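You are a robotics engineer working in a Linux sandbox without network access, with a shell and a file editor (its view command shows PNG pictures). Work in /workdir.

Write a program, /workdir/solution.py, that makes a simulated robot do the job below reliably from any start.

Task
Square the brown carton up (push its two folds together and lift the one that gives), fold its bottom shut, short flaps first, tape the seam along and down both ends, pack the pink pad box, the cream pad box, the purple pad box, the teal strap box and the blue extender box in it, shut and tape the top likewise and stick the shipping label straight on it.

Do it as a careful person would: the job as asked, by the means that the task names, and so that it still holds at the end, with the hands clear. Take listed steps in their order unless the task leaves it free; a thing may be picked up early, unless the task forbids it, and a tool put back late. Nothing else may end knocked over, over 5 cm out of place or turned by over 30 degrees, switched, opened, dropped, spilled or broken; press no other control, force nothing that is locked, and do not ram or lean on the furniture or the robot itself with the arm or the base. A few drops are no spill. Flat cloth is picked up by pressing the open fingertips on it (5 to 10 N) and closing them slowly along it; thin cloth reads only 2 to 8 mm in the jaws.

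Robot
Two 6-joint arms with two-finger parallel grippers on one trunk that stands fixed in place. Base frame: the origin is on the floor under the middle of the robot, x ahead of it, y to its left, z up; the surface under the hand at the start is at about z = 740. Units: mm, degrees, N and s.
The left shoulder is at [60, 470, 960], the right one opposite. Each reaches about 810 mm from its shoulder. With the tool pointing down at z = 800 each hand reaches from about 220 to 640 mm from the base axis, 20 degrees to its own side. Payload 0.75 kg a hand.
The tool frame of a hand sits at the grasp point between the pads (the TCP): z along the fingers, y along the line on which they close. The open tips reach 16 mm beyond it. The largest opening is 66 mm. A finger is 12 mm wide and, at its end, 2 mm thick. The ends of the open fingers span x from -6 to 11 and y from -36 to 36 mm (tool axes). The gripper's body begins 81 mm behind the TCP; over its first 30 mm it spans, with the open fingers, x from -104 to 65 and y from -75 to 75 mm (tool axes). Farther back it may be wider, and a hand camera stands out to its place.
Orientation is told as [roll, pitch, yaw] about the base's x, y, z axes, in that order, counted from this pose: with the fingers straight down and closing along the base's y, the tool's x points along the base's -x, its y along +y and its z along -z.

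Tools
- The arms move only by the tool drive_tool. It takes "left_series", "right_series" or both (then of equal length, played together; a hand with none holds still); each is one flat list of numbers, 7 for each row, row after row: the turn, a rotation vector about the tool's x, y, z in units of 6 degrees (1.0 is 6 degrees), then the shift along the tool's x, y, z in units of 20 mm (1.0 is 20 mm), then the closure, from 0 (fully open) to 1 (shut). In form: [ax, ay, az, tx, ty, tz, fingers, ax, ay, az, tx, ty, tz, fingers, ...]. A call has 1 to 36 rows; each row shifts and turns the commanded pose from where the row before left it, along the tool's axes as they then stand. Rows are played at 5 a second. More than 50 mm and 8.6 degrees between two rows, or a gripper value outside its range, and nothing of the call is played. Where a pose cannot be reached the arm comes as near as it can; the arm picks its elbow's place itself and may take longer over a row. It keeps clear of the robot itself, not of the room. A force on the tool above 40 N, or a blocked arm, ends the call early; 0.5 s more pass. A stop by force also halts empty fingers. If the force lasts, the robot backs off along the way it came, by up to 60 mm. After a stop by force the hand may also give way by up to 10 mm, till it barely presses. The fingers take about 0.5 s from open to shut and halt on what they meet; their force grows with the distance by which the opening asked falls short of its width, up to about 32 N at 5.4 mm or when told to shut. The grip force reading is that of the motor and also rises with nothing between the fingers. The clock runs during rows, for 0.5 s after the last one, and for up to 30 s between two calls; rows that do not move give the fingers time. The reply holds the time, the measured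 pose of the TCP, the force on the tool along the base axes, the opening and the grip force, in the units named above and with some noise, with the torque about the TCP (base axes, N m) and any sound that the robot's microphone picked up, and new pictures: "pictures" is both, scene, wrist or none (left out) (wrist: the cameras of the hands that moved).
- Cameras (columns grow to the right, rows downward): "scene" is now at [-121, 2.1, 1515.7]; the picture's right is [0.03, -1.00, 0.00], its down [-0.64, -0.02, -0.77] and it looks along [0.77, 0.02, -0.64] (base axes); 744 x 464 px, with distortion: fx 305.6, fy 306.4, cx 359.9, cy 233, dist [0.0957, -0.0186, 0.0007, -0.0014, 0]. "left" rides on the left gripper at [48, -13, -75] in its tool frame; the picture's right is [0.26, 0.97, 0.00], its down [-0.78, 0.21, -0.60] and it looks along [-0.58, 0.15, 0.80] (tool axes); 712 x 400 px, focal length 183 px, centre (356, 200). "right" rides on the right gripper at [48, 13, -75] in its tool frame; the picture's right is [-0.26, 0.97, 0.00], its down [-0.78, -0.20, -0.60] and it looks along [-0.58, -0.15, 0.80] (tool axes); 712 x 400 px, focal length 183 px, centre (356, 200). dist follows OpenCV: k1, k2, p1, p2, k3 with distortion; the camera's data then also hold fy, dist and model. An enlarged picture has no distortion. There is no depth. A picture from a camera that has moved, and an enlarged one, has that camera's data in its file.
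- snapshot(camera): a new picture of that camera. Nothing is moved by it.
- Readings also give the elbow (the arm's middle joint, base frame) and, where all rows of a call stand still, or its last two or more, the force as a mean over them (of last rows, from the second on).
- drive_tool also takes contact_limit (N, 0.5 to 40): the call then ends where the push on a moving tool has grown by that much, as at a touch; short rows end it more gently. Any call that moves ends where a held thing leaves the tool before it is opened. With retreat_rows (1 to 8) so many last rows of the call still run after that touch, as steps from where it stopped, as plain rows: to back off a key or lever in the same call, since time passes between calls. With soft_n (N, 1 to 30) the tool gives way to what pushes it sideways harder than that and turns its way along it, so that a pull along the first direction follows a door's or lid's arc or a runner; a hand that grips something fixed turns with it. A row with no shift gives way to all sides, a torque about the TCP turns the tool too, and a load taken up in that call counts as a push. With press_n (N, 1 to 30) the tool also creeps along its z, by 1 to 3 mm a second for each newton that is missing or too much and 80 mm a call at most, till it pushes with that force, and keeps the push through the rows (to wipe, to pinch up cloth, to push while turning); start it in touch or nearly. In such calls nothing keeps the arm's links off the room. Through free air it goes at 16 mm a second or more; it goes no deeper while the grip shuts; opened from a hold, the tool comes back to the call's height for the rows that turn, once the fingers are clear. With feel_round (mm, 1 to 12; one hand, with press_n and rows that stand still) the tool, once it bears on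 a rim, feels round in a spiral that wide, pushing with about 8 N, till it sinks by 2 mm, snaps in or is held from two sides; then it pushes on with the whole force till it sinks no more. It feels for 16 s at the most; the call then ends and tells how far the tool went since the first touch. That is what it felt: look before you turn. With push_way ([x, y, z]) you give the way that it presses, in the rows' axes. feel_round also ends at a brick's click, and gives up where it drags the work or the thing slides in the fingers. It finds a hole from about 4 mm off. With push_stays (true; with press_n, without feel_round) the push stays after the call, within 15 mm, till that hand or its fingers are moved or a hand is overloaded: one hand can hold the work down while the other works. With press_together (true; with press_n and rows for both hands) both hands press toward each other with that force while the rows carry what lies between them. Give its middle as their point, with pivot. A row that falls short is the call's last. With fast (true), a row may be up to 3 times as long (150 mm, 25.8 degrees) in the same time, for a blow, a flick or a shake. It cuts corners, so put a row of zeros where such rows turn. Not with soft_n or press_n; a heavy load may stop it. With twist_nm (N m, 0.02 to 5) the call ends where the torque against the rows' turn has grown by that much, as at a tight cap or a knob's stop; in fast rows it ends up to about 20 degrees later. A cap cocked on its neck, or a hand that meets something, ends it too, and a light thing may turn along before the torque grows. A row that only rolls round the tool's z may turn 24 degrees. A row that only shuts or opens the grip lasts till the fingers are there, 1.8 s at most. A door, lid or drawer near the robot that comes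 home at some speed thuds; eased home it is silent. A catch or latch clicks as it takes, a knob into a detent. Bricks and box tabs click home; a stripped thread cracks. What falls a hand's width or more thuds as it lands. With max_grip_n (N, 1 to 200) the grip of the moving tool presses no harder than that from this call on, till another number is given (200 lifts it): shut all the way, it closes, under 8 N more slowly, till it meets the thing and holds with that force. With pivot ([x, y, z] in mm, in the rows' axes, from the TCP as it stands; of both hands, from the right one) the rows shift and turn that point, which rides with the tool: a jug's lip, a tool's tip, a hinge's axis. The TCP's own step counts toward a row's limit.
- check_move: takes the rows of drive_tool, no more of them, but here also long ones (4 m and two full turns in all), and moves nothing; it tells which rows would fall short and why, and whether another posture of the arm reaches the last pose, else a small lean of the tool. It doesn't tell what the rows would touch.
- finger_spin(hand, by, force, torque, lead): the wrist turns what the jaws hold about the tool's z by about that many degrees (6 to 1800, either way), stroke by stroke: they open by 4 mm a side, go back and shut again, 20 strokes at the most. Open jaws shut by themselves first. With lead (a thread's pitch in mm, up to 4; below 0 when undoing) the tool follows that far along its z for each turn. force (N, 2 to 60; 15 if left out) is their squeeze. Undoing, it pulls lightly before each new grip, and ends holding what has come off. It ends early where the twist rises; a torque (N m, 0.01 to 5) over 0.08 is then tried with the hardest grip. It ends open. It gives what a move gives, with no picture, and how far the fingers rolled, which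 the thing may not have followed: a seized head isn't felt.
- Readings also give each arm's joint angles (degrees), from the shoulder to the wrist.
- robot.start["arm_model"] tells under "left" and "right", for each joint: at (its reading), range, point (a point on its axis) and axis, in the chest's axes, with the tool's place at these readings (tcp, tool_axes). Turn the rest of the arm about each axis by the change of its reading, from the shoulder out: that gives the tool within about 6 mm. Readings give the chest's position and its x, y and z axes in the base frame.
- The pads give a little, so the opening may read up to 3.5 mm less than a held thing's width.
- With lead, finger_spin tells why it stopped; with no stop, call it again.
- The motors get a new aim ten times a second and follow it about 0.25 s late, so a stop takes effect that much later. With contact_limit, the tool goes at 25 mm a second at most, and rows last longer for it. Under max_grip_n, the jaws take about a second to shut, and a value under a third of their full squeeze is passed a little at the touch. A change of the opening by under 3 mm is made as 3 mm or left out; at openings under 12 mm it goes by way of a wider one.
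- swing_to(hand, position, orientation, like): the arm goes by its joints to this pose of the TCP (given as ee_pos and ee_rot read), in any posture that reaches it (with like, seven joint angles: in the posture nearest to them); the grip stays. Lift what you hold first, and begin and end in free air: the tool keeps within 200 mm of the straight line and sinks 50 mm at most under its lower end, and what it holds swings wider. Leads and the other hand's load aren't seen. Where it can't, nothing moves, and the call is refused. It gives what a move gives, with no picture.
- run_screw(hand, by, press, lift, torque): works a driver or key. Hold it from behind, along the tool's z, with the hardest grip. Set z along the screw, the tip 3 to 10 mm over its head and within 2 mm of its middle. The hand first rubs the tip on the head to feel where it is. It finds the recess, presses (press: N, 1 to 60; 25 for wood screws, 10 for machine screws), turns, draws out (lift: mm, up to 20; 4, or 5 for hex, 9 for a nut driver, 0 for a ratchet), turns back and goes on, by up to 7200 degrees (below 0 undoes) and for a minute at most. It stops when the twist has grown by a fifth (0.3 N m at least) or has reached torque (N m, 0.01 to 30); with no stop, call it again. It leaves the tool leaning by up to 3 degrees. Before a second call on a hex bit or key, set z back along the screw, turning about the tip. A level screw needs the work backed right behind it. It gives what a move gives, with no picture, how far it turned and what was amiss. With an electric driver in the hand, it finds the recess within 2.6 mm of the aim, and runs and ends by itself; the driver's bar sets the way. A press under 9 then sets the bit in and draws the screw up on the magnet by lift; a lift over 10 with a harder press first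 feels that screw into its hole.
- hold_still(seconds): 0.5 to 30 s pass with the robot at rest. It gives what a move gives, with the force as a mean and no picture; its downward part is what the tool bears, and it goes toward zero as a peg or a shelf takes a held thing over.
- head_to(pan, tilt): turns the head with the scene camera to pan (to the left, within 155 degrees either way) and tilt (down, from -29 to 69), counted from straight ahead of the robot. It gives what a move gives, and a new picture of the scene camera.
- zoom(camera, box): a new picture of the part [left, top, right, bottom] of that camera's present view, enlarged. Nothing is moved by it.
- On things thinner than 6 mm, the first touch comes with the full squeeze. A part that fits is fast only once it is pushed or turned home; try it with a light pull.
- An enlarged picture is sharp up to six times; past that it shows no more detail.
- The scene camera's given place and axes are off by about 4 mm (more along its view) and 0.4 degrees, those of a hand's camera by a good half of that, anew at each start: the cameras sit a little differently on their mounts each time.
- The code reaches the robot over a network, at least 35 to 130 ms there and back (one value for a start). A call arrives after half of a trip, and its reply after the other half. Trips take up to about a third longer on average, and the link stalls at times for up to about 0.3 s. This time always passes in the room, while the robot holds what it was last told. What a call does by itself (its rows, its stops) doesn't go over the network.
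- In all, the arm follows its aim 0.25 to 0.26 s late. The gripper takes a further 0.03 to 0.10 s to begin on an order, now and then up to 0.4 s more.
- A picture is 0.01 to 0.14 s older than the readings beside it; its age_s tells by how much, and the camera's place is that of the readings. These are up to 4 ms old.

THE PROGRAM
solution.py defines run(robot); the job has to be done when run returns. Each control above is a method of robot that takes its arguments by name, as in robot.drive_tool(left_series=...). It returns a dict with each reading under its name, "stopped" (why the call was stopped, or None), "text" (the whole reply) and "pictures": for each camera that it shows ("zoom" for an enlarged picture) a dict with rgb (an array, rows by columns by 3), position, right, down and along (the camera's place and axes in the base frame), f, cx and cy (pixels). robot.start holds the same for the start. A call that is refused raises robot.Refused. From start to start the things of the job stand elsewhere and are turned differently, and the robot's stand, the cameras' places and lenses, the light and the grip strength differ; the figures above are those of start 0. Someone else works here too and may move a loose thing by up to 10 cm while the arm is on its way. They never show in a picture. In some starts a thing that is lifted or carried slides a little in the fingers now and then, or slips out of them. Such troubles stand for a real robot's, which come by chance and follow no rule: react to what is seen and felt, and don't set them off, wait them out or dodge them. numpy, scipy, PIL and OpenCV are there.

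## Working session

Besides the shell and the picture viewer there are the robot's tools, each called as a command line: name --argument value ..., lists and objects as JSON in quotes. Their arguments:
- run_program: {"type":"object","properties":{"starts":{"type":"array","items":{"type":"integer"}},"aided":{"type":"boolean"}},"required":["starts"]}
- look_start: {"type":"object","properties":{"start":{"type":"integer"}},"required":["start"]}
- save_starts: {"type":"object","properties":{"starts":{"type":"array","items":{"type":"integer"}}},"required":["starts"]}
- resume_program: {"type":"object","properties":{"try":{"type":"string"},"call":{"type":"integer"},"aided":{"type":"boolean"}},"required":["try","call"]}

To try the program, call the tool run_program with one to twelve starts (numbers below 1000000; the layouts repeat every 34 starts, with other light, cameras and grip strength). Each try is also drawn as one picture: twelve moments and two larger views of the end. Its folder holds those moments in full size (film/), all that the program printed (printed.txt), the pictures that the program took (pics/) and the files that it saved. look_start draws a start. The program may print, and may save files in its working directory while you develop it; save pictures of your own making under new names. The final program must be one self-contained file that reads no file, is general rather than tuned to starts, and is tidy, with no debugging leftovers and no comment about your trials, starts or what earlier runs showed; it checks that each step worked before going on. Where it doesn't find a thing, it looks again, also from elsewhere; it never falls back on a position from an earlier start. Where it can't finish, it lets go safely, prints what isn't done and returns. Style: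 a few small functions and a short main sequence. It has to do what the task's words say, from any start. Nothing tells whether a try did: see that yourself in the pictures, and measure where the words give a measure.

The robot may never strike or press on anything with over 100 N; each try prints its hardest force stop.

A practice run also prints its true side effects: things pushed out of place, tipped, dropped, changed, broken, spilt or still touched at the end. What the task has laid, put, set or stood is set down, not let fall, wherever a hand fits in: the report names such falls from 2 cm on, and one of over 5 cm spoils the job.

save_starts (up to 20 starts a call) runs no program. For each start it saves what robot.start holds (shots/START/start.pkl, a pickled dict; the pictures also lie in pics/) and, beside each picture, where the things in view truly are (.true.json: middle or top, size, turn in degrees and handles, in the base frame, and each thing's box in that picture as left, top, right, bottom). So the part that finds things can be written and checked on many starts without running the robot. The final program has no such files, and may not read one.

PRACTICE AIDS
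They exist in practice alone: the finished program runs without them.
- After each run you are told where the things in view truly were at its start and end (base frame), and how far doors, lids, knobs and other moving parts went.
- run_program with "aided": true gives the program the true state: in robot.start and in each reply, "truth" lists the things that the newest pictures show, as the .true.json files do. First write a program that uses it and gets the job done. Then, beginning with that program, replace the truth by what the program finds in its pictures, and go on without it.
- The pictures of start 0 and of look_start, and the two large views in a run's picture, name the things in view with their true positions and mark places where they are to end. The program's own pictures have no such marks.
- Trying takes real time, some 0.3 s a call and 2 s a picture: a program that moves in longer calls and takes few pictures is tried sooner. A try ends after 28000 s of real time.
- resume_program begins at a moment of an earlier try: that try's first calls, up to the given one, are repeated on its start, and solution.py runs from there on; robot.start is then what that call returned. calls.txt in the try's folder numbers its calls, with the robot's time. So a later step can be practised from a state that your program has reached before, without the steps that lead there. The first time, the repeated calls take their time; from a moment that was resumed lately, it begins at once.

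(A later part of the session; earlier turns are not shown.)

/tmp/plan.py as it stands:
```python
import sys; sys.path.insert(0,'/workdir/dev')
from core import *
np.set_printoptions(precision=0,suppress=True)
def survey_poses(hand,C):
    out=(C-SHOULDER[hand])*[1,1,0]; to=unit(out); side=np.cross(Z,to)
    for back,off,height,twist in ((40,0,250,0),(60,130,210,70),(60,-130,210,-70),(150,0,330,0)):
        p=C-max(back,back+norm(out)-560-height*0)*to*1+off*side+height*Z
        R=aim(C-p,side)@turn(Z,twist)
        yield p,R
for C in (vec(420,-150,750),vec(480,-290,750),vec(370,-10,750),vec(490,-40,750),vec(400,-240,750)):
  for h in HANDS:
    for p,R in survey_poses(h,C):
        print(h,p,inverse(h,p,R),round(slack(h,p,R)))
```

```bash
cd /workdir && cat dev/plan.py
```

```text
# ---------------------------------------------------------------- poses of the hands

HAND = np.vstack([block((-6, 8), (-36, 36), (16,)), block((-15, 15), (-44, 44), (-20,)), block((-30, 30), (-58, 58), (-55,)),
                  block((-35, 35), (-75, -38, 0, 38, 75), (-81, -105)), block((65,), (-27, 0, 27), (-63, -92)),
                  block((-104,), (-23, 23), (-100, -138)), block((-35, 35), (-35, 35), (-150, -200))])  # its corners, fingers open
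SLIDE = 95.0  # how far the carton is taken away from the goods while its walls rise
SLOTS = {"pink": (62, 7), "cream": (0, 4), "purple": (-62, 7), "teal": (31, 45), "blue": (-31, 45)}  # along the carton, and above the table
ROLLER = vec(104, -60, 0)  # the tape gun's roller, from the middle of the roll
GUN_GRIP = vec(-76, -27, -2), aim(vec(sin(34), 0, -cos(34)), Y)  # the hand, from there
GUN_HUNG = GUN_GRIP[0], turn(Y, -6) @ GUN_GRIP[1]  # the same, once the gun has sagged in the jaws


def tip(p, R, *closure):
    """The pose that puts the fingertips at p."""
    return (p - 16 * R[:, 2], R, *closure)


def raised(pose, by):
    return (pose[0] + by * Z, *pose[1:])


def on_flat(hand, flat, up):
    """Shut fingertips on this hand's part of the flat carton, leaning toward their shoulder as far as their reach needs."""
    middle, R = frame(flat, TABLE + up)
    p = middle + R @ (vec(-115, -85, 11) if hand == "left" else vec(110, 0, 13.5))
    out = (p - SHOULDER[hand]) * vec(1, 1, 0)
    lean = np.interp(norm(out), [480, 680], [0, 33])
    return tip(p + 8 * sin(lean) * Z, turn(Z, heading(out)) @ aim(vec(sin(lean), 0, -cos(lean)), Y), SHUT)


def behind_fold(flat, angle, slide=0.0, up=0.0):
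    """The left fingertips behind the carton's left fold, leaning away from the wall that rises there and toward their shoulder."""
    (middle, R), tilt = frame(flat), np.interp(angle, [64, 90], [22, 50])
    axes = turn(Z, np.clip(-70 - flat[2], 0, 25)) @ aim(vec(sin(tilt), 0, -cos(tilt)), Y)
    return tip(middle + R @ vec(slide - 216, -10, up), R @ axes, SHUT)


def at_fold(flat, angle, press, slide=0.0):
    """The right fingertips pressed on the carton's right fold, which has risen by angle."""
    (middle, R), share = frame(flat), np.interp(angle, [50, 90], [0, 1])
    tilt = 12 - 37 * share
    p = vec(33 + slide, -10, -1) + (170 - press) * vec(cos(angle), 0, sin(angle)) - 8 * share * vec(sin(tilt - 18), 0, cos(tilt - 18))
    return tip(middle + R @ p, R @ aim(vec(-sin(tilt), 0, -cos(tilt)), -Y), SHUT)


def clasp(hand, middle, R, swing, gap):
    """Open fingertips on this hand's end wall. R's x runs to the right end; swing leans the hand from straight down toward R's y."""
    inward = R[:, 0] * (1 if hand == "left" else -1)
    along = R @ vec(0, sin(swing), -cos(swing))
    z, x = sin(83) * inward + cos(83) * along, sin(83) * along - cos(83) * inward
    return tip(middle - (LONG + 2 + gap) * inward, aim(z, np.cross(z, x)), opening(44))


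def own_end(hand, R):
    """The carton's axes as this hand sees them, with x running inward from its end."""
    return R if hand == "left" else R @ turn(Z, 180)


def short_flap(hand, rim, R, angle):
    """Shut fingertips that have pushed this hand's short flap in by that angle."""
    R, lean = own_end(hand, R), np.interp(angle, [0, 90, 130], [45, 40, 30])
    touch = vec(3.5 - LONG, 0, -4) + turn(Y, angle) @ vec(-6, 0, 55)
    return tip(rim + R @ touch, R @ aim(vec(sin(lean), 0, -cos(lean)), Y), SHUT)


def long_flap(hand, rim, R, angle, inset, height, *closure):
    """Fingertips on both faces of a long flap (the left hand's is the near one) that is turned in by angle."""
    R, flap = own_end(hand, R), turn(X, -angle)
    p = vec(inset - LONG, 3.5 - WIDE, 0) + flap @ vec(0, -1.75, height)
    return tip(rim + R @ p, R @ flap @ aim(vec(1, 0, -1), Y), *closure)


def far_flap(rim, R, angle, press=0.0):
    """The right hand's shut fingertips on the middle of the far flap, which they have pushed in by angle."""
    touch = vec(0, WIDE - 3.5, -press) + turn(X, angle) @ vec(0, 8, 58)
    share = np.interp(angle, [40, 90], [0, 1])
    return tip(rim + R @ touch, R @ turn(X, -10 * share) @ turn(Y, 40 - 12 * share) @ aim(-Z, -Y), SHUT)


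def near_flap(rim, R, angle, press=0.0, inset=62.0):
    """The left hand's open fingers, nearly level. One has pushed the near flap in by angle; at 90 they span the seam."""
    touch = vec(inset - LONG, 36.5 - WIDE, 8 - press) + turn(X, -angle) @ vec(0, -3.5, 52)
    return tip(rim + R @ touch, R @ turn(Z, 22) @ aim(vec(cos(24), 0, -sin(24)), Y), OPEN)


def beyond_seam(rim, R, press):
    """The left hand's fingertips on the far flap, clear of the tape gun's way."""
    return tip(rim + R @ vec(-78, 64, 8 - press), R @ turn(Z, -35) @ aim(vec(cos(24), 0, -sin(24)), Y), opening(24))


def on_gun(place, grip=GUN_GRIP):
    """The hand on the handle of the tape gun that lies at this place."""
    middle, R = frame(place, TABLE + GUN_LEVEL)
    return middle + R @ grip[0], R @ grip[1]


def gun_on(rim, R, along, height, lean, grip):
    """The hand's pose when the gun's roller is at this place over the seam and its handle leans to the left by lean."""
    axes = R @ turn(Y, -lean) @ np.column_stack([-Z, X, -Y])
    return rim + R @ vec(along, 0, height) + axes @ (grip[0] - ROLLER), axes @ grip[1]


def on_box(name, place, foot, lean=20, tilt=0):
    """Fingertips on the long sides of a box that stands so high off the table. They point along its heading by lean."""
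    top, R = frame(place, TABLE + foot + GOODS[name][2])
    return tip(top + R @ vec(8, 0, -16), R @ turn(X, tilt) @ aim(vec(sin(lean), 0, -cos(lean)), Y))


def in_slot(name, carton_place, up=0.0):
    """The right hand with a box so far over its place in the carton, leaning so as to keep clear of the flaps."""
    along, foot = SLOTS[name]
    place = carton_place + turn(Z, carton_place[2]) @ vec(along, np.interp(up, [20, 80], [12, 18]), 90)
    return on_box(name, place, foot + up + abs(along) / 12, 20, -along / 5)


def on_label(place, level, along, up, tilt, gap=0.0):
    """Fingers above and below the near end of a label, pointing along it and down by tilt. The lower tip is at along and up."""
    middle, R = frame(place, level)
    axes = R @ aim(vec(cos(tilt), 0, -sin(tilt)), Z)
    return tip(middle + R @ vec(along, 0, up) + gap / 2 * axes[:, 1], axes, opening(gap))


def on_top(place, along, up):
    """The right hand's open fingertips side by side on the label that lies at this place on the carton."""
    middle, R = frame(place, TABLE + UNDER["top"] + 2 * DEEP + 3.5)
    return tip(middle + R @ vec(along, 0, up), R @ aim(-Z, -Y), opening(46))


# ---------------------------------------------------------------- choosing places

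STAND = 182.0  # the x at which the robot's own base plate ends
BULK = {"stand": [block((0, STAND + 10), (-700, 700), (40, 103))], "goods board": cuboid(*BOARD),
        "label": [block((-57, 80), (-70, 70), (0, 75))],
        "tape gun": [block((-54, 54), (-22, 22), (0, 58)), block((-38, 38), (-38, 38), (0, 58)), block((-22, 22), (-54, 54), (0, 58)),
                     block((-190, -40), (-38, -16), (0, 46)), block((40, 117), (-73, -25), (0, 58))],
        **{name: cuboid(*size, 8) for name, size in GOODS.items()}}


def room(points, bulks):
    """The least distance from some points to some blocks, each given with its place."""
    least = np.inf
    for solids, place in bulks:
        origin, R = frame(place)
        local = (points - origin) @ R
        for solid in solids:
            outside = np.maximum(solid.min(0) - local, local - solid.max(0))
            least = min(least, (np.linalg.norm(np.maximum(outside, 0), axis=1) + np.minimum(outside.max(1), 0)).min())
    return least


def in_the_way(rig, *but):
    return [(BULK[name], place) for name, place in {**rig.places, "stand": vec(0, 0, 0)}.items() if name in BULK and name not in but]


def corners_of(*poses, fingers=66):
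    hand = HAND - (HAND[:, 2:] > -60) * np.sign(HAND) * vec(0, 33 - fingers / 2, 0)
    return np.vstack([hand @ pose[1].T + pose[0] for pose in poses])


def footprint(place, half_length, half_width):
    xs, ys = np.linspace(-half_length, half_length, 13), np.linspace(-half_width, half_width, 9)
    return placed([np.vstack([block(xs, ys[[0, -1]], (4,)), block(xs[[0, -1]], ys, (4,))])], *place)[0]


def best(candidates, margins, enough=np.inf):
    """The candidate whose least margin is the greatest, or the first one with enough of it."""
    found = -np.inf, None
    for candidate in candidates:
        least = np.inf
        for margin in margins(candidate):
            least = min(least, margin)
            if least <= found[0]:
                break
        else:
            found = least, candidate
            if least >= enough:
                break
    note(f"  best {found[0]:.0f} {found[1]}")
    return found[1]


def squaring_place(rig, flat):
    """The nearest place from which both hands get at the flat carton's folds, with the left arm stiff against the push."""
    def margins(place):
        lefts, right = [behind_fold(place, 0), behind_fold(place, 76, SLIDE, 10), behind_fold(place, 90, SLIDE, 10)], at_fold(place, 2, -13)
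        yield 52 - heading(lefts[0][0] - SHOULDER["left"]) + place[2]
        yield comfort("left", lefts) * 0.7
        yield footprint(place, 140, DEEP)[:, 0].min() - rig.edge + 8
        yield footprint(place, 206, 137)[:, 0].min() - STAND
        yield room(corners_of(*lefts, fingers=0), in_the_way(rig)) + 3
        yield room(corners_of(right, fingers=0), in_the_way(rig))
        yield room(footprint(place, 206, 137), in_the_way(rig)) + 3
        yield room(footprint((flat + place) / 2, 206, 137), in_the_way(rig)) + 10

    turns = np.arange(0, max(1, -78 - flat[2]), 7)
    shifts = sorted(block(range(-60, 61, 10), range(-100, 21, 20), turns), key=lambda shift: norm(shift * vec(1, 1, 2)))
    return best([flat + turn(Z, flat[2]) @ shift for shift in shifts], margins, 8)


def gun_margins(place, height, gun):
    """How far the carton is from the tape gun, and from the hand that takes it."""
    yield room(footprint(place, LONG, WIDE), [(BULK["tape gun"], gun)]) / 2
    yield room(corners_of(on_gun(gun), fingers=45), [(cuboid(2 * LONG, 2 * WIDE, height), place)]) / 2


def closing_margins(rig, place, height):
    """How well both hands can fold and tape the flaps of a carton of this height, and fetch the gun past it."""
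    rim, R = frame(place, TABLE + height)
    yield (footprint(place, LONG, WIDE)[:, 0].min() - rig.edge + 40) / 2
    yield room(footprint(place, LONG, WIDE) + 40 * Z, in_the_way(rig)) / 2
    yield room(footprint(place, LONG, WIDE), in_the_way(rig)) / 2
    yield comfort("right", [gun_on(rim, R, *at, GUN_HUNG) for at in ((-LONG - 30, 0, 46), (LONG + 30, -36, 20))])
    yield comfort("left", [beyond_seam(rim, R, 0)])
    yield from gun_margins(place, height, rig.places["tape gun"])
    for hand in HANDS:
        last = [near_flap(rim, R, 0), near_flap(rim, R, 90)] if hand == "left" else [far_flap(rim, R, 25), far_flap(rim, R, 90)]
        yield comfort(hand, last + [short_flap(hand, rim, R, 105), long_flap(hand, rim, R, 0, 40, 100), long_flap(hand, rim, R, 50, 40, 0)])


def clasp_margins(rig, place, before, after):
    """How well both hands get at the end walls, and turn with them, between two holds: each across the carton and above the table."""
    middle, R = frame(place)
    for hand in HANDS:
        poses = [clasp(hand, middle + R @ vec(0, across, height + up), R, swing, gap)
                 for (across, height), swing, gap, up in ((before, 90, 25, 0), (after, 0, -8, 0), (after, 0, 8, 0), (after, 0, 20, 35))]
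        yield room(corners_of(*poses), in_the_way(rig))
        yield max(ease(hand, poses, flipped) for flipped in (False, True)) + 5


def work_place(margins):
    """The best place for closing the carton, allowing for the way it creeps while its flaps are folded."""
    return best(block(range(300, 441, 20), range(-80, -281, -20), range(-55, -91, -5)), margins) + vec(8, 0, 3)


def bottom_up_place(rig):
    def margins(place):
        yield from closing_margins(rig, place, 2 * DEEP + FLAP)
        yield from clasp_margins(rig, place, (-50, DEEP + FLAP + 15), (55, DEEP + FLAP))

    return work_place(margins)


def upright_place(rig):
    def margins(place):
        yield from closing_margins(rig, place, 2 * DEEP + 3.5)
        yield from gun_margins(place, 2 * DEEP + 7, rig.gun_home)
        yield comfort("right", [in_slot(name, place, up) for name in ("pink", "purple") for up in (0, 215)])
        yield from clasp_margins(rig, place, (-34, WIDE + 55), (55, DEEP + 37))

    return work_place(margins)


def grasp_margins(rig, hand, name, place, lean):
    """How well a hand gets at a box that stands at this place."""
    pose = on_box(name, place, foot_at(rig, place), lean)
    yield room(corners_of(pose), in_the_way(rig, name, "goods board") + [(carton(3.5, FLAP), rig.places["carton"])]) + 5
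    yield comfort(hand, [pose, raised(pose, 70)])


def grasp_choice(rig, hand, name, leans):
    """A box's place, headed away from the end that suits a hand best, the lean for it and how well that does."""
    margins = lambda choice: grasp_margins(rig, hand, name, *choice)
    choice = best([(rig.places[name] + end * Z, lean) for lean in leans for end in (0, 180)], margins, 10)
    return (*choice, min(margins(choice)))


def relay_place(rig, name, lean):
    """Where the left hand can set a box down for the right one: on the table or well on the board."""
    others = in_the_way(rig, name, "goods board") + [(carton(3.5, FLAP), rig.places["carton"])]

    def margins(place):
        rim = footprint(place, *np.divide(GOODS[name][:2], 2))
        yield place[0] - rig.edge - 25
        yield room(footprint(place, GOODS[name][0] / 2, 40) + 20 * Z, others)
        yield board_margin(rig, place) - 25 if foot_at(rig, place) else room(rim, [(BULK["goods board"], rig.places["goods board"])]) + 8
        yield from grasp_margins(rig, "right", name, place, 20)
        yield from grasp_margins(rig, "left", name, place, lean)

    return best(sorted(block(range(260, 521, 15), range(-120, 121, 15), range(-60, 61, 20)), key=lambda place: norm(place - vec(310, 20, 20))), margins, 20)


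def board_margin(rig, place):
    """How far a place lies inside the goods board."""
    middle, R = frame(rig.places["goods board"])
    return (np.divide(BOARD[:2], 2) - np.abs((frame(place)[0] - middle) @ R)[:2]).min()


def foot_at(rig, place):
    return BOARD[2] * (board_margin(rig, place) > 0)


def label_tilt(rig):
    """The flattest tilt at which the right hand gets at the label past the carton."""
    def margins(tilt):
        poses = [on_label(rig.places["label"], TABLE + LABEL_LEVEL, along, -6, tilt, 36) for along in (-68, -43)]
        yield room(corners_of(*poses, fingers=36), in_the_way(rig, "label") + [(carton(3.5, 3.5), rig.places["carton"])])
        yield comfort("right", poses)

    return best(range(25, 70, 5), margins, 12)
```

```bash
cd /workdir && sed -n 1,270p dev/steps.py
```

```text
# ---------------------------------------------------------------- handling the carton

def still_there(rig, name):
    """Looks once more just before a thing is touched."""
    place = rig.places[name]
    if apart(place, find(rig, name, free=())) > 10:
        raise Failed(f"the {name} has been moved")


def tips(arm):
    return arm.pose[0] + 16 * arm.pose[1][:, 2]


def both(rig, *poses):
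    """The ways of both arms through poses that are given as functions of the hand."""
    return {arm: [pose(hand) for pose in poses] for hand, arm in rig.arms.items()}


def slide_flat_carton(rig):
    """Slides the flat carton under the fingertips to where both hands get at its folds."""
    on = lambda place, up: lambda hand: on_flat(hand, place, up)
    flat = find(rig, "flat carton")
    goal = squaring_place(rig, flat)
    for _ in range(3):
        if apart(flat, goal) < 9:
            break
        rig.enter(both(rig, on(flat, 40), on(goal, 0)))
        still_there(rig, "flat carton")
        rig.move(both(rig, *(on(place, -5) for place in np.linspace(flat, goal, 6))), step=10)
        rig.show("  slid " + state(rig))
        rig.settle(rig.left, rig.right, within=3, ways=vec(1, 1, 0, 0, 0, 0))
        rig.show("  slid " + state(rig))
        rig.left.trim = rig.right.trim = np.zeros(6)
        rig.move(both(rig, on(goal, -5), on(goal, 50)), step=15)
        park(rig, *HANDS)
        flat = find(rig, "flat carton")
    return flat


def part_folds(rig, flat):
    """Stands the fingertips on the table at both folds, pushes these together and lifts the right one. Returns where the carton then lies."""
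    left, right, along = rig.left, rig.right, frame(flat)[1][:, 0]
    lifted = lambda angle, press: raised(at_fold(flat, angle, press), (-2.5, 0.5)[rig.attempt % 2])
    still_there(rig, "flat carton")
    rig.move({left: [behind_fold(flat, 2, 0, -5)], right: [lifted(2, -16)]}, step=5)
    press = rig.press_in(lambda depth: {right: lifted(2, depth)}, range(0, 49, 3), 18)
    shift = (tips(right) - frame(flat)[0]) @ along - 203
    rig.show(f"squeezed {press} {shift:.1f} " + state(rig))
    flat = flat + shift * along
    way = [lifted(angle, np.interp(angle, [8, 25, 40], [press + shift, 4, 0])) for angle in (*range(3, 10), *np.arange(10, 51, 2.5))]
    rig.play({right: way})
    if find_opened(rig, flat)[1] < 25:
        rig.play({right: [at_fold(flat, angle, 0) for angle in range(48, 3, -4)]})
        raise Failed("the carton has not opened")
    return flat


def raise_walls(rig, flat, angle, slide):
    """Lifts the right fold from this angle on, and leans the walls over till their creases keep them upright."""
    left, right, along = rig.left, rig.right, frame(flat)[1][:, 0]
    rig.enter({left: [behind_fold(flat, angle, 0, 50), behind_fold(flat, angle), behind_fold(flat, 90, slide)],
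               right: [raised(at_fold(flat, angle, -16), 50), *(at_fold(flat, a, 0, slide * (a > 50)) for a in (angle, 90, 135))]})
    rig.move({left: [behind_fold(flat, angle, 0, 22)], right: [raised(at_fold(flat, angle, -16), 16)]}, step=20)
    rig.settle(left, right)
    if angle < 8:
        pushed = part_folds(rig, flat)
        flat, slide = pushed, slide + (flat - pushed) @ along
    else:
        rig.move({left: [behind_fold(flat, angle, 0, 2)], right: [at_fold(flat, angle, -16)]}, step=5)
        rig.go(right, *(at_fold(flat, a, np.interp(a, [25, 40], [8, 0])) for a in np.linspace(angle, max(angle, 50), 12)), step=6)
    angles = np.linspace(max(angle, 50), 90, 24)
    shares = np.interp(angles, [50, 76], [0, 1])
    rig.play({left: [behind_fold(flat, a, slide * s, min(12, 120 * s)) for a, s in zip(angles, shares)],
              right: [at_fold(flat, a, 0, slide * s) for a, s in zip([*angles, 92, 94], [*shares, 1, 1])]})
    rig.show(f"  upright {state(rig)}")
    press = rig.press_in(lambda depth: {right: at_fold(flat, 95, depth, slide)}, range(2, 15, 2), 8)
    rig.shift(left, 120 * Z - 60 * along)
    rig.leave(left)
    rig.play({right: [at_fold(flat, a, press, slide) for a in range(98, 138, 3)]})
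    rig.show(f"  over {state(rig)}", right)
    rig.call("hold_still", seconds=8)
    rig.play({right: [at_fold(flat, a, np.interp(a, [80, 92, 98], [-9, 0, press]), slide) for a in range(137, 79, -3)]})
    rig.shift(right, 50 * Z + 50 * along)


def square_up(rig):
    park(rig, *HANDS)
    place, angle = find_opened(rig, rig.places["flat carton"])
    if angle < 8:
        raise_walls(rig, slide_flat_carton(rig), 2, SLIDE)
    else:
        raise_walls(rig, place + turn(Z, place[2]) @ X * 85 * (1 - cos(angle)), min(angle, 88), SLIDE * (angle < 50) / 2)
    park(rig, *HANDS)
    rig.places["carton"], angle = find_opened(rig, place)
    if abs(angle - 90) > 7:
        raise Failed("the carton does not stay square")


def true_up(rig, place):
    """Shifts the clasping hands past each other till the carton, which stands on its open flaps, has no skew."""
    shape = lambda v: placed([solid + np.outer(solid[:, 1], X) * sin(v[3]) for solid in carton(FLAP, FLAP)], *v[:3])
    for _ in range(4):
        target = Target(rig.zoom(np.vstack(shape([*place, 0]))), "card")
        (*place, skew), match = fit([target], shape, [*place, 0], [10, 10, 5, 5], (25, 15, 8, 4))
        note(f"  skew {vec(*place, skew)} {match} {state(rig)}")
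        if abs(skew) < 1.2:
            break
        across = turn(Z, place[2]) @ Y * LONG * sin(np.clip(skew, -6, 6))
        rig.move({arm: [(arm.goal[0] + across * side, arm.goal[1])] for arm, side in ((rig.left, 1), (rig.right, -1))}, step=3)


def tumble(rig, before, after, end, heights, touch, roll=90, swing=90):
    """Clasps the carton by its end walls, rolls it away from the robot and sets it down at the place end.

    heights are those of its walls' middle before and after; touch is where it is held, from that middle.
    """
    start = find(rig, before, rig.places["carton"])

    def held(share, lift, gap):
        angle = roll * share
        height = heights[0] * cos(angle) + heights[1] * sin(angle) + lift
        middle, R = frame(start + (end - start) * share, TABLE + height)
        return {arm: clasp(arm.hand, middle + R @ turn(X, -angle) @ touch, R, swing - angle, gap) for arm in rig.arms.values()}

    each = lambda *rows: {arm: [row[arm] for row in rows] for arm in rig.arms.values()}
    rig.enter(each(held(0, 0, 25), *(held(share, 25, -8) for share in np.linspace(0, 1, 5)), held(1, 0, 8)))
    still_there(rig, before)
    rig.settle(rig.left, rig.right, within=3)
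    gap = -rig.press_in(lambda depth: held(0, 0, -depth), range(0, 17, 2), 15)
    steps = [(0, 8), (0, 16), *((share, 25) for share in np.linspace(0, 1, 19)), *((1, lift) for lift in (15, 10, 6, 3, 0, -2))]
    rig.play(each(*(held(*step, gap) for step in steps)))
    rig.show(f"  down {state(rig)}")
    if "bottom open" in after:
        true_up(rig, end)
    back = lambda arm, by, up: (arm.goal[0] - own_end(arm.hand, frame(end)[1]) @ X * (by - gap) + up * Z, arm.goal[1])
    rig.move({arm: [back(arm, 8, 0), back(arm, 20, 35)] for arm in rig.arms.values()}, step=5)
    park(rig, *HANDS)
    rig.places["carton"] = find(rig, after, end, 60)


def turn_bottom_up(rig):
    tumble(rig, "lying carton", "carton with its bottom open", bottom_up_place(rig), (WIDE, DEEP + FLAP), 55 * Z)


# ---------------------------------------------------------------- folding and taping

def pinch_long_flaps(rig, rim, R):
    """Folds in the short flaps, then takes the long ones low down, which keeps the short ones under, and starts them."""
    short = lambda angle: lambda hand: short_flap(hand, rim, R, angle)
    long = lambda angle, up, *closure: lambda hand: long_flap(hand, rim, R, angle, 40, up, *closure)
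    rig.play(both(rig, *map(short, range(-20, 106, 8))))
    rig.call("hold_still", seconds=5)
    note("  short " + state(rig))
    rig.move(both(rig, short(30), lambda hand: raised(short(30)(hand), 70), long(0, 110, OPEN), long(0, 50)), step=20)
    rig.move(both(rig, long(0, 50, opening(16)), long(0, 0)), step=8)
    rig.settle(rig.left, rig.right, within=2.5)
    rig.play(both(rig, *[long(0, 0, SHUT)] * 3, *(long(angle, 0) for angle in range(0, 51, 5))))
    rig.call("hold_still", seconds=2)
    note("  rolled " + state(rig))


def leave_long_flap(rig, arm, rim, R):
    rig.go(arm, long_flap(arm.hand, rim, R, 24, 40, 0))
    rig.grip(arm, opening(24))
    rig.go(arm, long_flap(arm.hand, rim, R, 22, 35, 45), step=10)
    rig.go(arm, long_flap(arm.hand, rim, R, 22, -35, 80), step=15)


def find_rim(rig, side, state, *args, **options):
    """The middle of the carton's rim and its axes, with this side up and its flaps in this state."""
    place = rig.places["carton"] = find(rig, f"carton with its {side} {state}", rig.places["carton"], *args, **options)
    return frame(place, TABLE + UNDER[side] + 2 * DEEP)


def fold_flaps(rig, side):
    """Folds the short flaps in, then the long ones, and leaves the left hand holding these down."""
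    left, right = rig.left, rig.right
    rim, R = find_rim(rig, side, "open")
    ways = {arm: [*(short_flap(arm.hand, rim, R, a) for a in (-25, 105)),
                  *(long_flap(arm.hand, rim, R, a, 40, up) for a, up in ((0, 110), (0, 0), (50, 0)))] for arm in (left, right)}
    ways[right] += [far_flap(rim, R, 0), far_flap(rim, R, 90)]
    rig.enter(ways)
    still_there(rig, f"carton with its {side} open")
    pinch_long_flaps(rig, rim, R)
    leave_long_flap(rig, right, rim, R)
    rig.go(right, raised(right.goal, 45), raised(far_flap(rim, R, 5), 60), far_flap(rim, R, 5), step=20)
    note("  behind " + state(rig))
    rig.go(right, *(far_flap(rim, R, angle) for angle in range(12, 91, 6)), far_flap(rim, R, 90, 18), step=7)
    note("  far " + state(rig))
    leave_long_flap(rig, left, rim, R)
    rim, R = find_rim(rig, side, "ajar", 50, 16, free=())
    rig.swing(left, *near_flap(rim, R, 10, 0, -35)[:2], (False, True))
    rig.grip(left, OPEN)
    rig.go(left, near_flap(rim, R, 10), step=15)
    note("  round " + state(rig))
    rig.go(left, *(near_flap(rim, R, angle) for angle in range(18, 91, 6)), near_flap(rim, R, 90, 48), step=7)
    rig.shift(right, 60 * Z)
    park(rig, "right")
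    rig.show("held " + state(rig))
    return find_rim(rig, side, "shut", 40, 8, free=())


def held_gun(arm, grip):
    """The pose of the gun in this hand."""
    p, R = arm.pose
    return p - R @ grip[1].T @ grip[0], R @ grip[1].T


def measure_grip(rig, grip, spread):
    """How the gun truly sits in the right hand, from its red parts."""
    def slipped(v):
        return grip[0] + v[:3], spin(v[3:]) @ grip[1]

    shape = lambda v: moved(gun_parts(), *held_gun(rig.right, slipped(v)))
    target = Target(rig.zoom(np.vstack(shape(np.zeros(6))), margin=0.4), "red")
    values, (match,) = fit([target], shape, np.zeros(6), spread, (45, 30, 15, 8, 4))
    note(f"  grip {values} {match:.2f}")
    if match < 0.5 or not 12 < rig.right.width < 30:
        raise Failed("the tape gun is not in the hand")
    return slipped(values)


def take_gun(rig):
    """Picks up the tape gun by its handle. Returns how it sits in the hand."""
    right, place = rig.right, find(rig, "tape gun", free=("right",))
    pose = on_gun(place)
    rig.enter({right: [(*raised(pose, 70), opening(46)), pose, raised(pose, 260)]})
    still_there(rig, "tape gun")
    rig.go(right, raised(pose, 40), step=15)
    rig.settle(right)
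    rig.go(right, pose, step=8)
    rig.settle(right)
    rig.take(right, on_gun(place, GUN_HUNG))
    rig.gun_home = place if rig.gun_home is None else rig.gun_home
    rig.go(right, raised(pose, 40), step=5)
    rig.go(right, raised(pose, 260), step=15)
    note("  lifted", gunlog(rig))
    return measure_grip(rig, GUN_GRIP, [5, 1.5, 3, 2, 8, 2])


def roll_gun(rig, rim, R, grip, stops, step=5):
    """Takes the roller through these stops, steering it back onto the seam at each. Returns what was heard."""
    right, heard = rig.right, []
    for at in stops:
        try:
            heard += rig.go(right, gun_on(rim + 3 * R[:, 1], R, *at, grip), step=step)
        except Failed:
            if right.width < 12:
                raise
        astray = right.miss.reshape(2, 3) @ R * [[0, 1, 0], [1, 0, 1]]
        right.trim = np.clip(right.trim + 0.7 * (astray @ R.T).ravel(), -15, 15)
        note(f"  roll {vec(*at).round()}", gunlog(rig, rim, R, grip))
    return heard


def run_tape(rig, rim, R, grip):
    """Rolls the tape up the right end, along the seam and down the left end, and cuts it there. Tells whether all that was heard."""
    left, right = rig.left, rig.right
    roll = lambda *stops, step=5: roll_gun(rig, rim, R, grip, stops, step)
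    for x in LONG - vec(20, 30, 38):
        roll((LONG + 38, -36, 20), step=15)
        rig.settle(right)
        first = roll((x, -38, 20), (x, -20, 20), step=3)
        if "rip" in first:
            break
        roll((LONG + 38, -20, 20), step=15)
    else:
        return False
```

```bash
cd /workdir && sed -n 270,520p dev/steps.py; cat dev/dbg.py dev/build.py dev/off.py
```

```text
        return False
    along = roll((x, -7, 20), step=3)
    along += roll((LONG + 5, 6, 20), (LONG - 4, 22, 22), (105, 18, 25), (103, 9, 25), (101, 3, 25), (98, -2, 25), (75, -2, 25), (50, -2, 25))
    rig.shift(left, 85 * Z)
    rig.swing(left, *raised(beyond_seam(rim, R, 0), 50)[:2], (False, True))
    rig.go(left, beyond_seam(rim, R, -10), step=15)
    rig.go(left, beyond_seam(rim, R, 45), step=7)
    along += roll(*((x, -2, np.interp(x, [-115, 0], [46, 25])) for x in range(20, -116, -27)))
    along += roll((-LONG - 12, -2, 46), (-LONG - 30, -4, 46))
    rig.settle(right, within=3)
    last = []
    for at in (13 - LONG, -4, 46), (13 - LONG, -18, 46), (13 - LONG, -32, 46), (-LONG, -38, 36), (-LONG, -38, 26):
        last += [] if "snap" in last else roll(at, step=3)
    roll((-LONG - 40, -30, 36), (-LONG - 40, 70, 30), (LONG + 45, 110, 20), step=15)
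    note(f"  sounds {LONG - x} {first.count('rip')} {along.count('rip')} {along.count('snap')} {last.count('rip')} {last.count('snap')}")
    return "snap" not in along and "rip" in last and "snap" in last


def seam_covered(rig, rim, R):
    points = rim + block(range(-110, 111, 20), (-7, 7), (3.5,)) @ R.T
    view = rig.zoom(points, margin=0.3)
    warm = view.sample(tints(view.colour)[1], view.project(points))
    note("  warm", np.round(warm.min(), 2), np.round(warm.max(), 2))
    return (warm > 0.92).all()


def put_gun(rig, place):
    """Lays the tape gun down at this place."""
    right, pose = rig.right, on_gun(place, GUN_HUNG)
    rig.enter({right: [raised(pose, 220), pose]})
    pose = on_gun(place, measure_grip(rig, GUN_HUNG, [5, 1.5, 3, 2, 8, 2]))
    rig.go(right, raised(pose, 25), step=15)
    rig.settle(right)
    rig.go(right, raised(pose, -3), step=5)
    note("  down", gunlog(rig), thing(rig, "tape gun"))
    rig.release(right, 46)
    rig.shift(right, 70 * Z)
    park(rig, "right")
    find(rig, "tape gun", place, 60, free=("right",))


def tape_seam(rig, rim, R):
    """Takes the gun and tapes the seam that the left hand holds shut, once more if the strip is not whole."""
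    grip = attempt(rig, take_gun, hands=("right",))
    stroke = (LONG + 45, 40, 20), (LONG + 30, -42, 20), (30, 12, 25), (-LONG, 12, 45), (-LONG - 15, -30, 45)
    for _ in range(3):
        rig.enter({rig.right: [gun_on(rim, R, *at, grip) for at in stroke]})
        grip = measure_grip(rig, grip, [5, 1.5, 0.4, 1, 8, 2])
        if run_tape(rig, rim, R, grip) and seam_covered(rig, rim, R):
            rig.shift(rig.left, 85 * Z)
            return park(rig, "left")
    raise Failed("the tape does not stick all along")


def close_bottom(rig):
    rim, R = fold_flaps(rig, "bottom")
    ck("held", rim=rim, R=R)
    tape_seam(rig, rim, R)
    put_gun(rig, vec(480, min(rig.gun_home[1], -560), 5))


def close_top(rig):
    rim, R = fold_flaps(rig, "top")
    ck("held2", rim=rim, R=R)
    tape_seam(rig, rim, R)
    put_gun(rig, rig.gun_home)


def lay_on_side(rig):
    tumble(rig, "carton with its bottom shut", "lying taped carton", upright_place(rig), (DEEP + FLAP, WIDE), vec(0, -50, 15))


def stand_upright(rig):
    tumble(rig, "lying taped carton", "carton with its top open", upright_place(rig), (WIDE, DEEP + 3.5), vec(0, -34, 55))


# ---------------------------------------------------------------- packing

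def check_held(arm, name):
    if abs(arm.width - GOODS[name][1]) > 6:
        raise Failed(f"the {name} box is not in the hand")


def take_box(rig, arm, name, place, lean):
    """Takes a box by its long sides, after a last look from the hand."""
    foot = foot_at(rig, place)
    pose = on_box(name, place, foot, lean)
    rig.enter({arm: [(pose[0] - 105 * pose[1][:, 2], pose[1], OPEN), pose]})
    seen = locate(rig.snap(arm.hand), name, place, 25, 8, cuboid(*GOODS[name], foot))
    note("  seen", seen, thing(rig, name))
    if seen is None or apart(seen, place) > 25:
        raise Failed(f"the {name} box has been moved")
    pose = on_box(name, seen, foot, lean)
    rig.go(arm, raised(pose, 25), step=15)
    rig.settle(arm)
    rig.go(arm, pose, step=6)
    rig.settle(arm, within=2.5, tries=1)
    rig.show("  at box", arm)
    rig.take(arm, pose, 14)
    check_held(arm, name)
    rig.go(arm, raised(pose, 60), step=10)
    rig.leave(arm)
    check_held(arm, name)


def put_box(rig, arm, name, above, high):
    """Takes the held box down through the poses above(height), from high up, and lets it go."""
    rig.enter({arm: [above(high), above(0)]})
    rig.settle(arm)
    check_held(arm, name)
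    rig.go(arm, *(above(up) for up in (80, 15) if up < high), step=12)
    rig.settle(arm, within=2.5, tries=1)
    rig.go(arm, above(0), step=4)
    rig.show(f"  put {thing(rig, name)} {state(rig)}", arm)
    check_held(arm, name)
    rig.release(arm, GOODS[name][1] + 9)
    rig.go(arm, *(above(up) for up in (20, 80, high) if up <= high), step=12)


def pack(rig, name):
    """Puts a box in the carton with the right hand; the left one first brings it within its reach."""
    find(rig, name)
    place, lean, margin = grasp_choice(rig, "right", name, [20])
    if margin < 5:
        place, lean, _ = grasp_choice(rig, "left", name, [20, 30, 10, 40])
        spot = relay_place(rig, name, lean)
        take_box(rig, rig.left, name, place, lean)
        put_box(rig, rig.left, name, lambda up: on_box(name, spot, foot_at(rig, spot) + up, lean), 80)
        park(rig, "left")
        place = find(rig, name, spot, 40, 16)
    take_box(rig, rig.right, name, place, 20)
    carton_place = find(rig, "carton with its top open", rig.places["carton"], free=())
    rig.places["carton"] = carton_place
    put_box(rig, rig.right, name, lambda up: in_slot(name, carton_place, up), 215)
    del rig.places[name]
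    note("  packed", thing(rig, name), state(rig))
    park(rig, "right")


# ---------------------------------------------------------------- labelling

def hanging_label(arm, values):
    """The label in this hand: how it is shifted and turned between the fingers, and how far it droops."""
    along, across, twist, droop = values
    stiff = block((-38, 38), (0, 0.5), (-38, 0))
    limp = block((-38, 38), (0, 0.5), (0, 76)) @ turn(X, droop).T
    p, R = arm.pose
    return moved([stiff, limp], p + R @ vec(across, 0, 35 + along), R @ turn(Y, twist))


def take_label(rig):
    """Pinches the label's free end and draws it off the feeder."""
    right, place = rig.right, find(rig, "label")
    tilt = label_tilt(rig)
    at = lambda along, up, gap: on_label(place, TABLE + LABEL_LEVEL, along, up, tilt, gap)
    rig.enter({right: [at(-70, 25, 36), at(-43, -6, 36)]})
    still_there(rig, "label")
    rig.go(right, at(-68, -6, 36), step=10)
    rig.settle(right)
    rig.go(right, at(-43, -6, 36), step=4)
    rig.settle(right, within=2.5, tries=1)
    rig.grip(right, SHUT)
    rig.go(right, at(-50, 30, 0), at(-65, 90, 0), step=5)
    note("  label", tilt, thing(rig, "label"))


def lay_label(rig, rim, R):
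    """Lays the held label lengthwise on the near flap, far end first, and slips the fingers off it."""
    right, spot = rig.right, rig.places["carton"] + R @ vec(0, -42, 180)
    at = lambda along, up, gap=0: on_label(spot, rim[2] + 3.5, along, up, 25, gap)
    rig.enter({right: [at(-15, 90), at(-38, 0), at(-100, 0)]})
    rig.settle(right)
    expected = vec(0, 0, 0, 15)
    target = Target(rig.zoom(np.vstack(hanging_label(right, expected)), margin=0.5), "white")
    values, (match,) = fit([target], lambda v: hanging_label(right, v), expected, [6, 5, 6, 5], (45, 25, 12, 6, 4))
    note(f"  hanging {values} {match:.2f}", thing(rig, "shipping"))
    if match < 0.45:
        raise Failed("the label is not in the hand")
    slip = turn(Y, -values[2])
    held = lambda p, axes, closure: (p + axes @ (35 * Z - slip @ vec(values[1], 0, 35 + values[0])), axes @ slip, closure)
    rig.go(right, held(*at(-15, 75)))
    rig.settle(right)
    rig.go(right, held(*at(-15, 55)), held(*at(-29, 30)), held(*at(-38, 5)), step=4)
    rig.grip(right, opening(10))
    rig.go(right, held(*at(-85, 5, 10)), step=3)
    rig.go(right, held(*at(-110, 60, 10)), step=10)
    park(rig, "right")


def stick_label(rig):
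    rim, R = find_rim(rig, "top", "shut")
    take_label(rig)
    lay_label(rig, rim, R)


def press_label(rig):
    """Presses the label down from end to end, and checks that it sits straight."""
    _, R = find_rim(rig, "top", "shut")
    place = find(rig, "stuck label", rig.places["carton"] + R @ vec(0, -42, 0), 60, 24)
    dabs = [on_top(place, along, up) for along in (0, -24, -48, 24, 48) for up in (12, -3, -7, -7, 12)]
    rig.enter({rig.right: [raised(dabs[0], 20), *dabs]})
    rig.settle(rig.right)
    rig.go(rig.right, *dabs, step=7)
    rig.show(f"  pressed {thing(rig, 'shipping')} {state(rig)}", rig.right)
    park(rig, "right")
    find_rim(rig, "top", "shut")
    skew = find(rig, "stuck label", place, 40, 16)[2] - rig.places["carton"][2]
    note("  skew", skew)
    if abs(skew) > 6:
        print(f"The label sits {abs(skew):.0f} degrees askew.")


# ---------------------------------------------------------------- the job

def let_go(rig, hands=HANDS):
    """Takes the hands away, after setting down what they hold where they took it."""
    for arm in map(rig.arms.get, hands):
        arm.rest()
        if arm.source is not None and arm.width > 10:
            rig.enter({arm: [raised(arm.source, 60), arm.source]})
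            rig.go(arm, arm.source, step=6)
        rig.release(arm, min(66, arm.width + 20))
        rig.shift(arm, 40 * Z - 25 * arm.goal[1][:, 2], step=10)
    park(rig, *hands)


def attempt(rig, step, *args, hands=HANDS, tries=3):
    """Does a step; where it fails, lets go and begins it again."""
    for rig.attempt in range(tries):
        try:
            return step(rig, *args)
        except Failed as failure:
            print(f"{step.__name__}: {failure}")
            note("FAILED", step.__name__, failure, state(rig)); rig.show("  where"); rig.snap("scene")
            let_go(rig, hands)
    raise Failed(f"{step.__name__} did not work")


JOB = [(calibrate,), (survey,), (square_up,), (turn_bottom_up,), (close_bottom,), (lay_on_side,), (stand_upright,),
       *((pack, name) for name in GOODS), (close_top,), (stick_label,), (press_label,)]


def run(robot):
    rig = Rig(robot)
    for done, step in enumerate(JOB):
        try:
            attempt(rig, *step)
        except Failed as failure:
            print(f"Stopped, as {failure}. Not done:", ", ".join(" ".join([step.__name__, *args]) for step, *args in JOB[done:]))
            return


import json, time, pickle, traceback
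np.set_printoptions(precision=1,suppress=True,linewidth=200)
G=None
def note(*a):
    with open('log.txt','a') as f: print(f"[{G.n if G else 0}]",*a,file=f)
class DRig(Rig):
    def __init__(s,robot):
        s.n=0; s.truth={}; s.seen=[]; s.reply=robot.start; s.took(robot.start); super().__init__(robot)
    def took(s,r):
        if 'truth' in r: s.seen=[t['name'] for t in r['truth']]
        for t in r.get('truth',[]): s.truth[t['name']]=t
    def call(s,name,**kw):
        s.n+=1
        try: r=super().call(name,**kw)
        except Failed as e:
            s.n-=1; note('REFUSED',name,str(e)[:300]); raise
        s.took(r)
        if 'left_ee_pos' in r:
            s.reply=r
            if name in('drive_tool','hold_still','swing_to') and not r['stopped']:
                with open('kp.txt','a') as f:
                    for h,a in s.arms.items():
                        if h+'_series' in kw or kw.get('hand')==h: print(h,name,*np.round(np.r_[inverse(h,*a.told,a.flipped),inverse(h,*a.read,a.flipped),a.force,r[h+'_torque']],3).tolist(),file=f)
            extra=[l[:260] for l in r['text'].split('\n') if not l.startswith(('clock','left_','right_','chest','head pan','stops so far','left joints','right joints'))]
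            if extra and name!='head_to': note('  !',name,extra)
        return r
    def show(s,tag,*arms):
        note(f"{tag}",*[f"{a.hand[0].upper()} p{a.pose[0]} e{a.pose[0]-a.goal[0]} er{rotvec(a.pose[1]@a.goal[1].T)} F{a.force.round()} w{a.width}" for a in arms or s.arms.values()])
    def peek(s,P,half=250):
        return s.zoom([P+half*d for d in (Y,-Y)],margin=0)
def state(g):
    T=g.truth; c=T.get('brown carton',{})
    return ' '.join(map(str,['C' if 'brown carton' in g.seen else 'C(old)',c.get('centre'),c.get('yaw'),'tilt',c.get('tilt'),*[f"{n[13:].replace(' flap','').replace('bottom','b').replace('top','t').replace(' ','.')}={T[n]['now']:.0f}" for n in sorted(g.seen) if 'now' in T[n] and (abs(T[n]['now'])>3 or 'wall' in n)]]))
def thing(g,key):
    return ' '.join(('' if n in g.seen else 'OLD ')+f"{t['centre']} yaw {t.get('yaw')} tilt {t.get('tilt')}" for n,t in g.truth.items() if key in n)
def savepic(name,rgb): cv2.imwrite(name,np.ascontiguousarray(rgb[:,:,::-1]))
def ck(name,**st):
    g=G
    d={k:v for k,v in g.__dict__.items() if k not in('robot','arms','left','right','scene','reply')}
    d['reply']={k:v for k,v in g.reply.items() if k!='pictures'}
    d['_arms']={h:dict(a.__dict__) for h,a in g.arms.items()}
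    d['_scene']={k:v for k,v in g.scene.__dict__.items() if k not in('rgb','colour')}; d['_shape']=g.scene.rgb.shape
    pickle.dump((d,st),open(f'ck_{name}.pkl','wb')); open(f'ck_{name}.txt','w').write(f"{g.n} {g.reply['clock']}")
    note(f"CK {name} t={g.reply['clock']}",state(g))
def restore(robot):
    import base64,zlib
    d,st=pickle.loads(zlib.decompress(base64.b64decode(CK)))
    g=DRig.__new__(DRig); DRig.__init__(g,robot); arms=g.arms; g.__dict__.update(d)
    for h in HANDS: arms[h].__dict__.update(d['_arms'][h])
    g.scene=View.__new__(View); g.scene.__dict__.update(d['_scene']); g.scene.rgb=np.zeros(d['_shape'],np.uint8)
    return g,st
def run(robot):
    global G
    G,st=restore(robot) if CK else (DRig(robot),{})
    env=globals(); env.update(st); env.update(g=G,rig=G,robot=robot)
    try: exec(CODE,env)
    except Exception as e:
        note('EXC',traceback.format_exc()[-900:]); print('EXC',repr(e)[:200]); G.show('at exc'); note(state(G))
        try: G.snap('scene')
        except Exception: pass

def gunlog(g,rim=None,R=None,grip=None):
    if 'red tape gun' not in g.truth: return f'w {g.right.width} F {norm(g.right.force):.0f} miss {g.right.miss[:3]@R if rim is not None else 0}'
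    A=g.right; T=g.truth['red tape gun']; O,ax=held_gun(A,grip or GUN_GRIP)
    c,h=np.array(T['centre']),np.array(T['handles'][0]); d=unit(c-h); n=unit(np.cross(d,ax[:,1])); a=turn(n,-10.6)@d; b=np.cross(n,a)
    s=f"pivot {np.degrees(np.arcsin(a@ax[:,2])):.1f} O-err {ax.T@(c+37*a+8.5*b-O)} w {A.width} {'' if 'red tape gun' in g.seen else 'OLD'}"
    if rim is None: return s
    C=g.truth['brown carton']
    return f"w {A.width} true {(R.T@(c+141*a-51.5*b-rim)).round()} mine {(R.T@(O+ax@ROLLER-rim)).round()} F {norm(A.force):.0f} C {C['centre'][:2]} {C['yaw']}"
def away(g,rim,R,grip):
    p,Q=gun_on(rim,R,-LONG-45,-30,40,grip); g.go(g.right,(p,Q),gun_on(rim,R,-LONG-45,70,30,grip),gun_on(rim,R,LONG,110,10,grip),step=15)
def inspect(g,rim,R):
    g.shift(g.left,70*Z); w=rim+R@vec(-LONG,0,-25); p=w+R@vec(-120,0,70)
    g.swing(g.left,p,aim(w-p,R[:,1])@turn(Y,20),(False,True)); v=g.snap('left')
    g.zoom([w+R@vec(0,a,b) for a in(-90,90) for b in(-60,50)],v)


def job(g,first=0,last=99):
    names=[(a[0] if a else f.__name__) for f,*a in JOB]
    first=names.index(first) if isinstance(first,str) else first; last=names.index(last) if isinstance(last,str) else last
    for name,step in list(zip(names,JOB))[first:last+1]:
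        attempt(g,*step); ck(name)
        if name in('close_bottom','blue','close_top','press_label'): g.peek(frame(g.places['carton'])[0]+100*Z,190)
    note('JOB END')
"""build.py 'stage code' [rundir ckname]   (stage code is python run with g; ck('name') saves a checkpoint)"""
import sys,base64,zlib,os,glob
s=''.join(open(f'/workdir/dev/{p}.py').read() for p in ('core','vision','plan','steps','dbg'))
code=sys.argv[1]
if code.endswith('.py'): code=open('/workdir/dev/'+code).read()
s+='\nCODE='+repr(code)+'\nCK=None\n'
if len(sys.argv)>2:
    d=sorted(glob.glob(f'/workdir/runs/{sys.argv[2]}*'))[0]
    s+='CK="'+base64.b64encode(zlib.compress(open(f'{d}/ck_{sys.argv[3]}.pkl','rb').read())).decode()+'"\n'
    print('resume',os.path.basename(d),'at',open(f'{d}/ck_{sys.argv[3]}.txt').read())
open('/workdir/solution.py','w').write(s); compile(s,'s','exec'); compile(code,'c','exec')
"""offline helpers: exec(open('/workdir/dev/off.py').read())"""
import os,pickle,json,glob
for p in ('core','vision','plan'): exec(open(f'/workdir/dev/{p}.py').read())
np.set_printoptions(precision=1,suppress=True,linewidth=200)
note=print
class Fake:
    def __init__(s,n): s.start=pickle.load(open(f'/workdir/shots/{n}/start.pkl','rb'))
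def startview(n,cam='scene'):
    r=Fake(n); g=Rig(r); return g,View(g,cam,r.start['pictures'][cam])
LAY=json.load(open('/workdir/dev/layouts.json')); LAY=[LAY[str(i)] for i in range(34)]
exec(open('/workdir/dev/clear.py').read())
class FakeRig:
    def __init__(s,n): s.edge=json.load(open('/workdir/dev/lay2.json'))[n]['edge']; s.places={k:np.array(v,float) for k,v in json.load(open('/workdir/dev/lay2.json'))[n]['places'].items()}

def state(g): return ''
def loadview(run,pic,ck='cal',ckrun=None):
    d=pickle.load(open(f'/workdir/runs/{ckrun or run}/ck_{ck}.pkl','rb'))[0]
    g=Rig(Fake(0)); g.scene_errors=d['scene_errors']; g.white=d['white']; g.places=d['places']; g.edge=d['edge']
    j=json.load(open(f'/workdir/runs/{run}/pics/{pic}.json')); j['rgb']=cv2.imread(f'/workdir/runs/{run}/pics/{pic}.png')[:,:,::-1].copy()
    return g,j
def draw(view,solids,name='/workdir/view/a.png'):
    im=np.ascontiguousarray(view.rgb[:,:,::-1]); im=cv2.resize(im,None,fx=2,fy=2); b,n=outline(view,solids)
    for p in view.project(b@np.vstack(solids)): cv2.circle(im,tuple(int(c) for c in np.round((p+.5)*2-.5)),1,(0,255,0),-1)
    cv2.imwrite(name,im)
```

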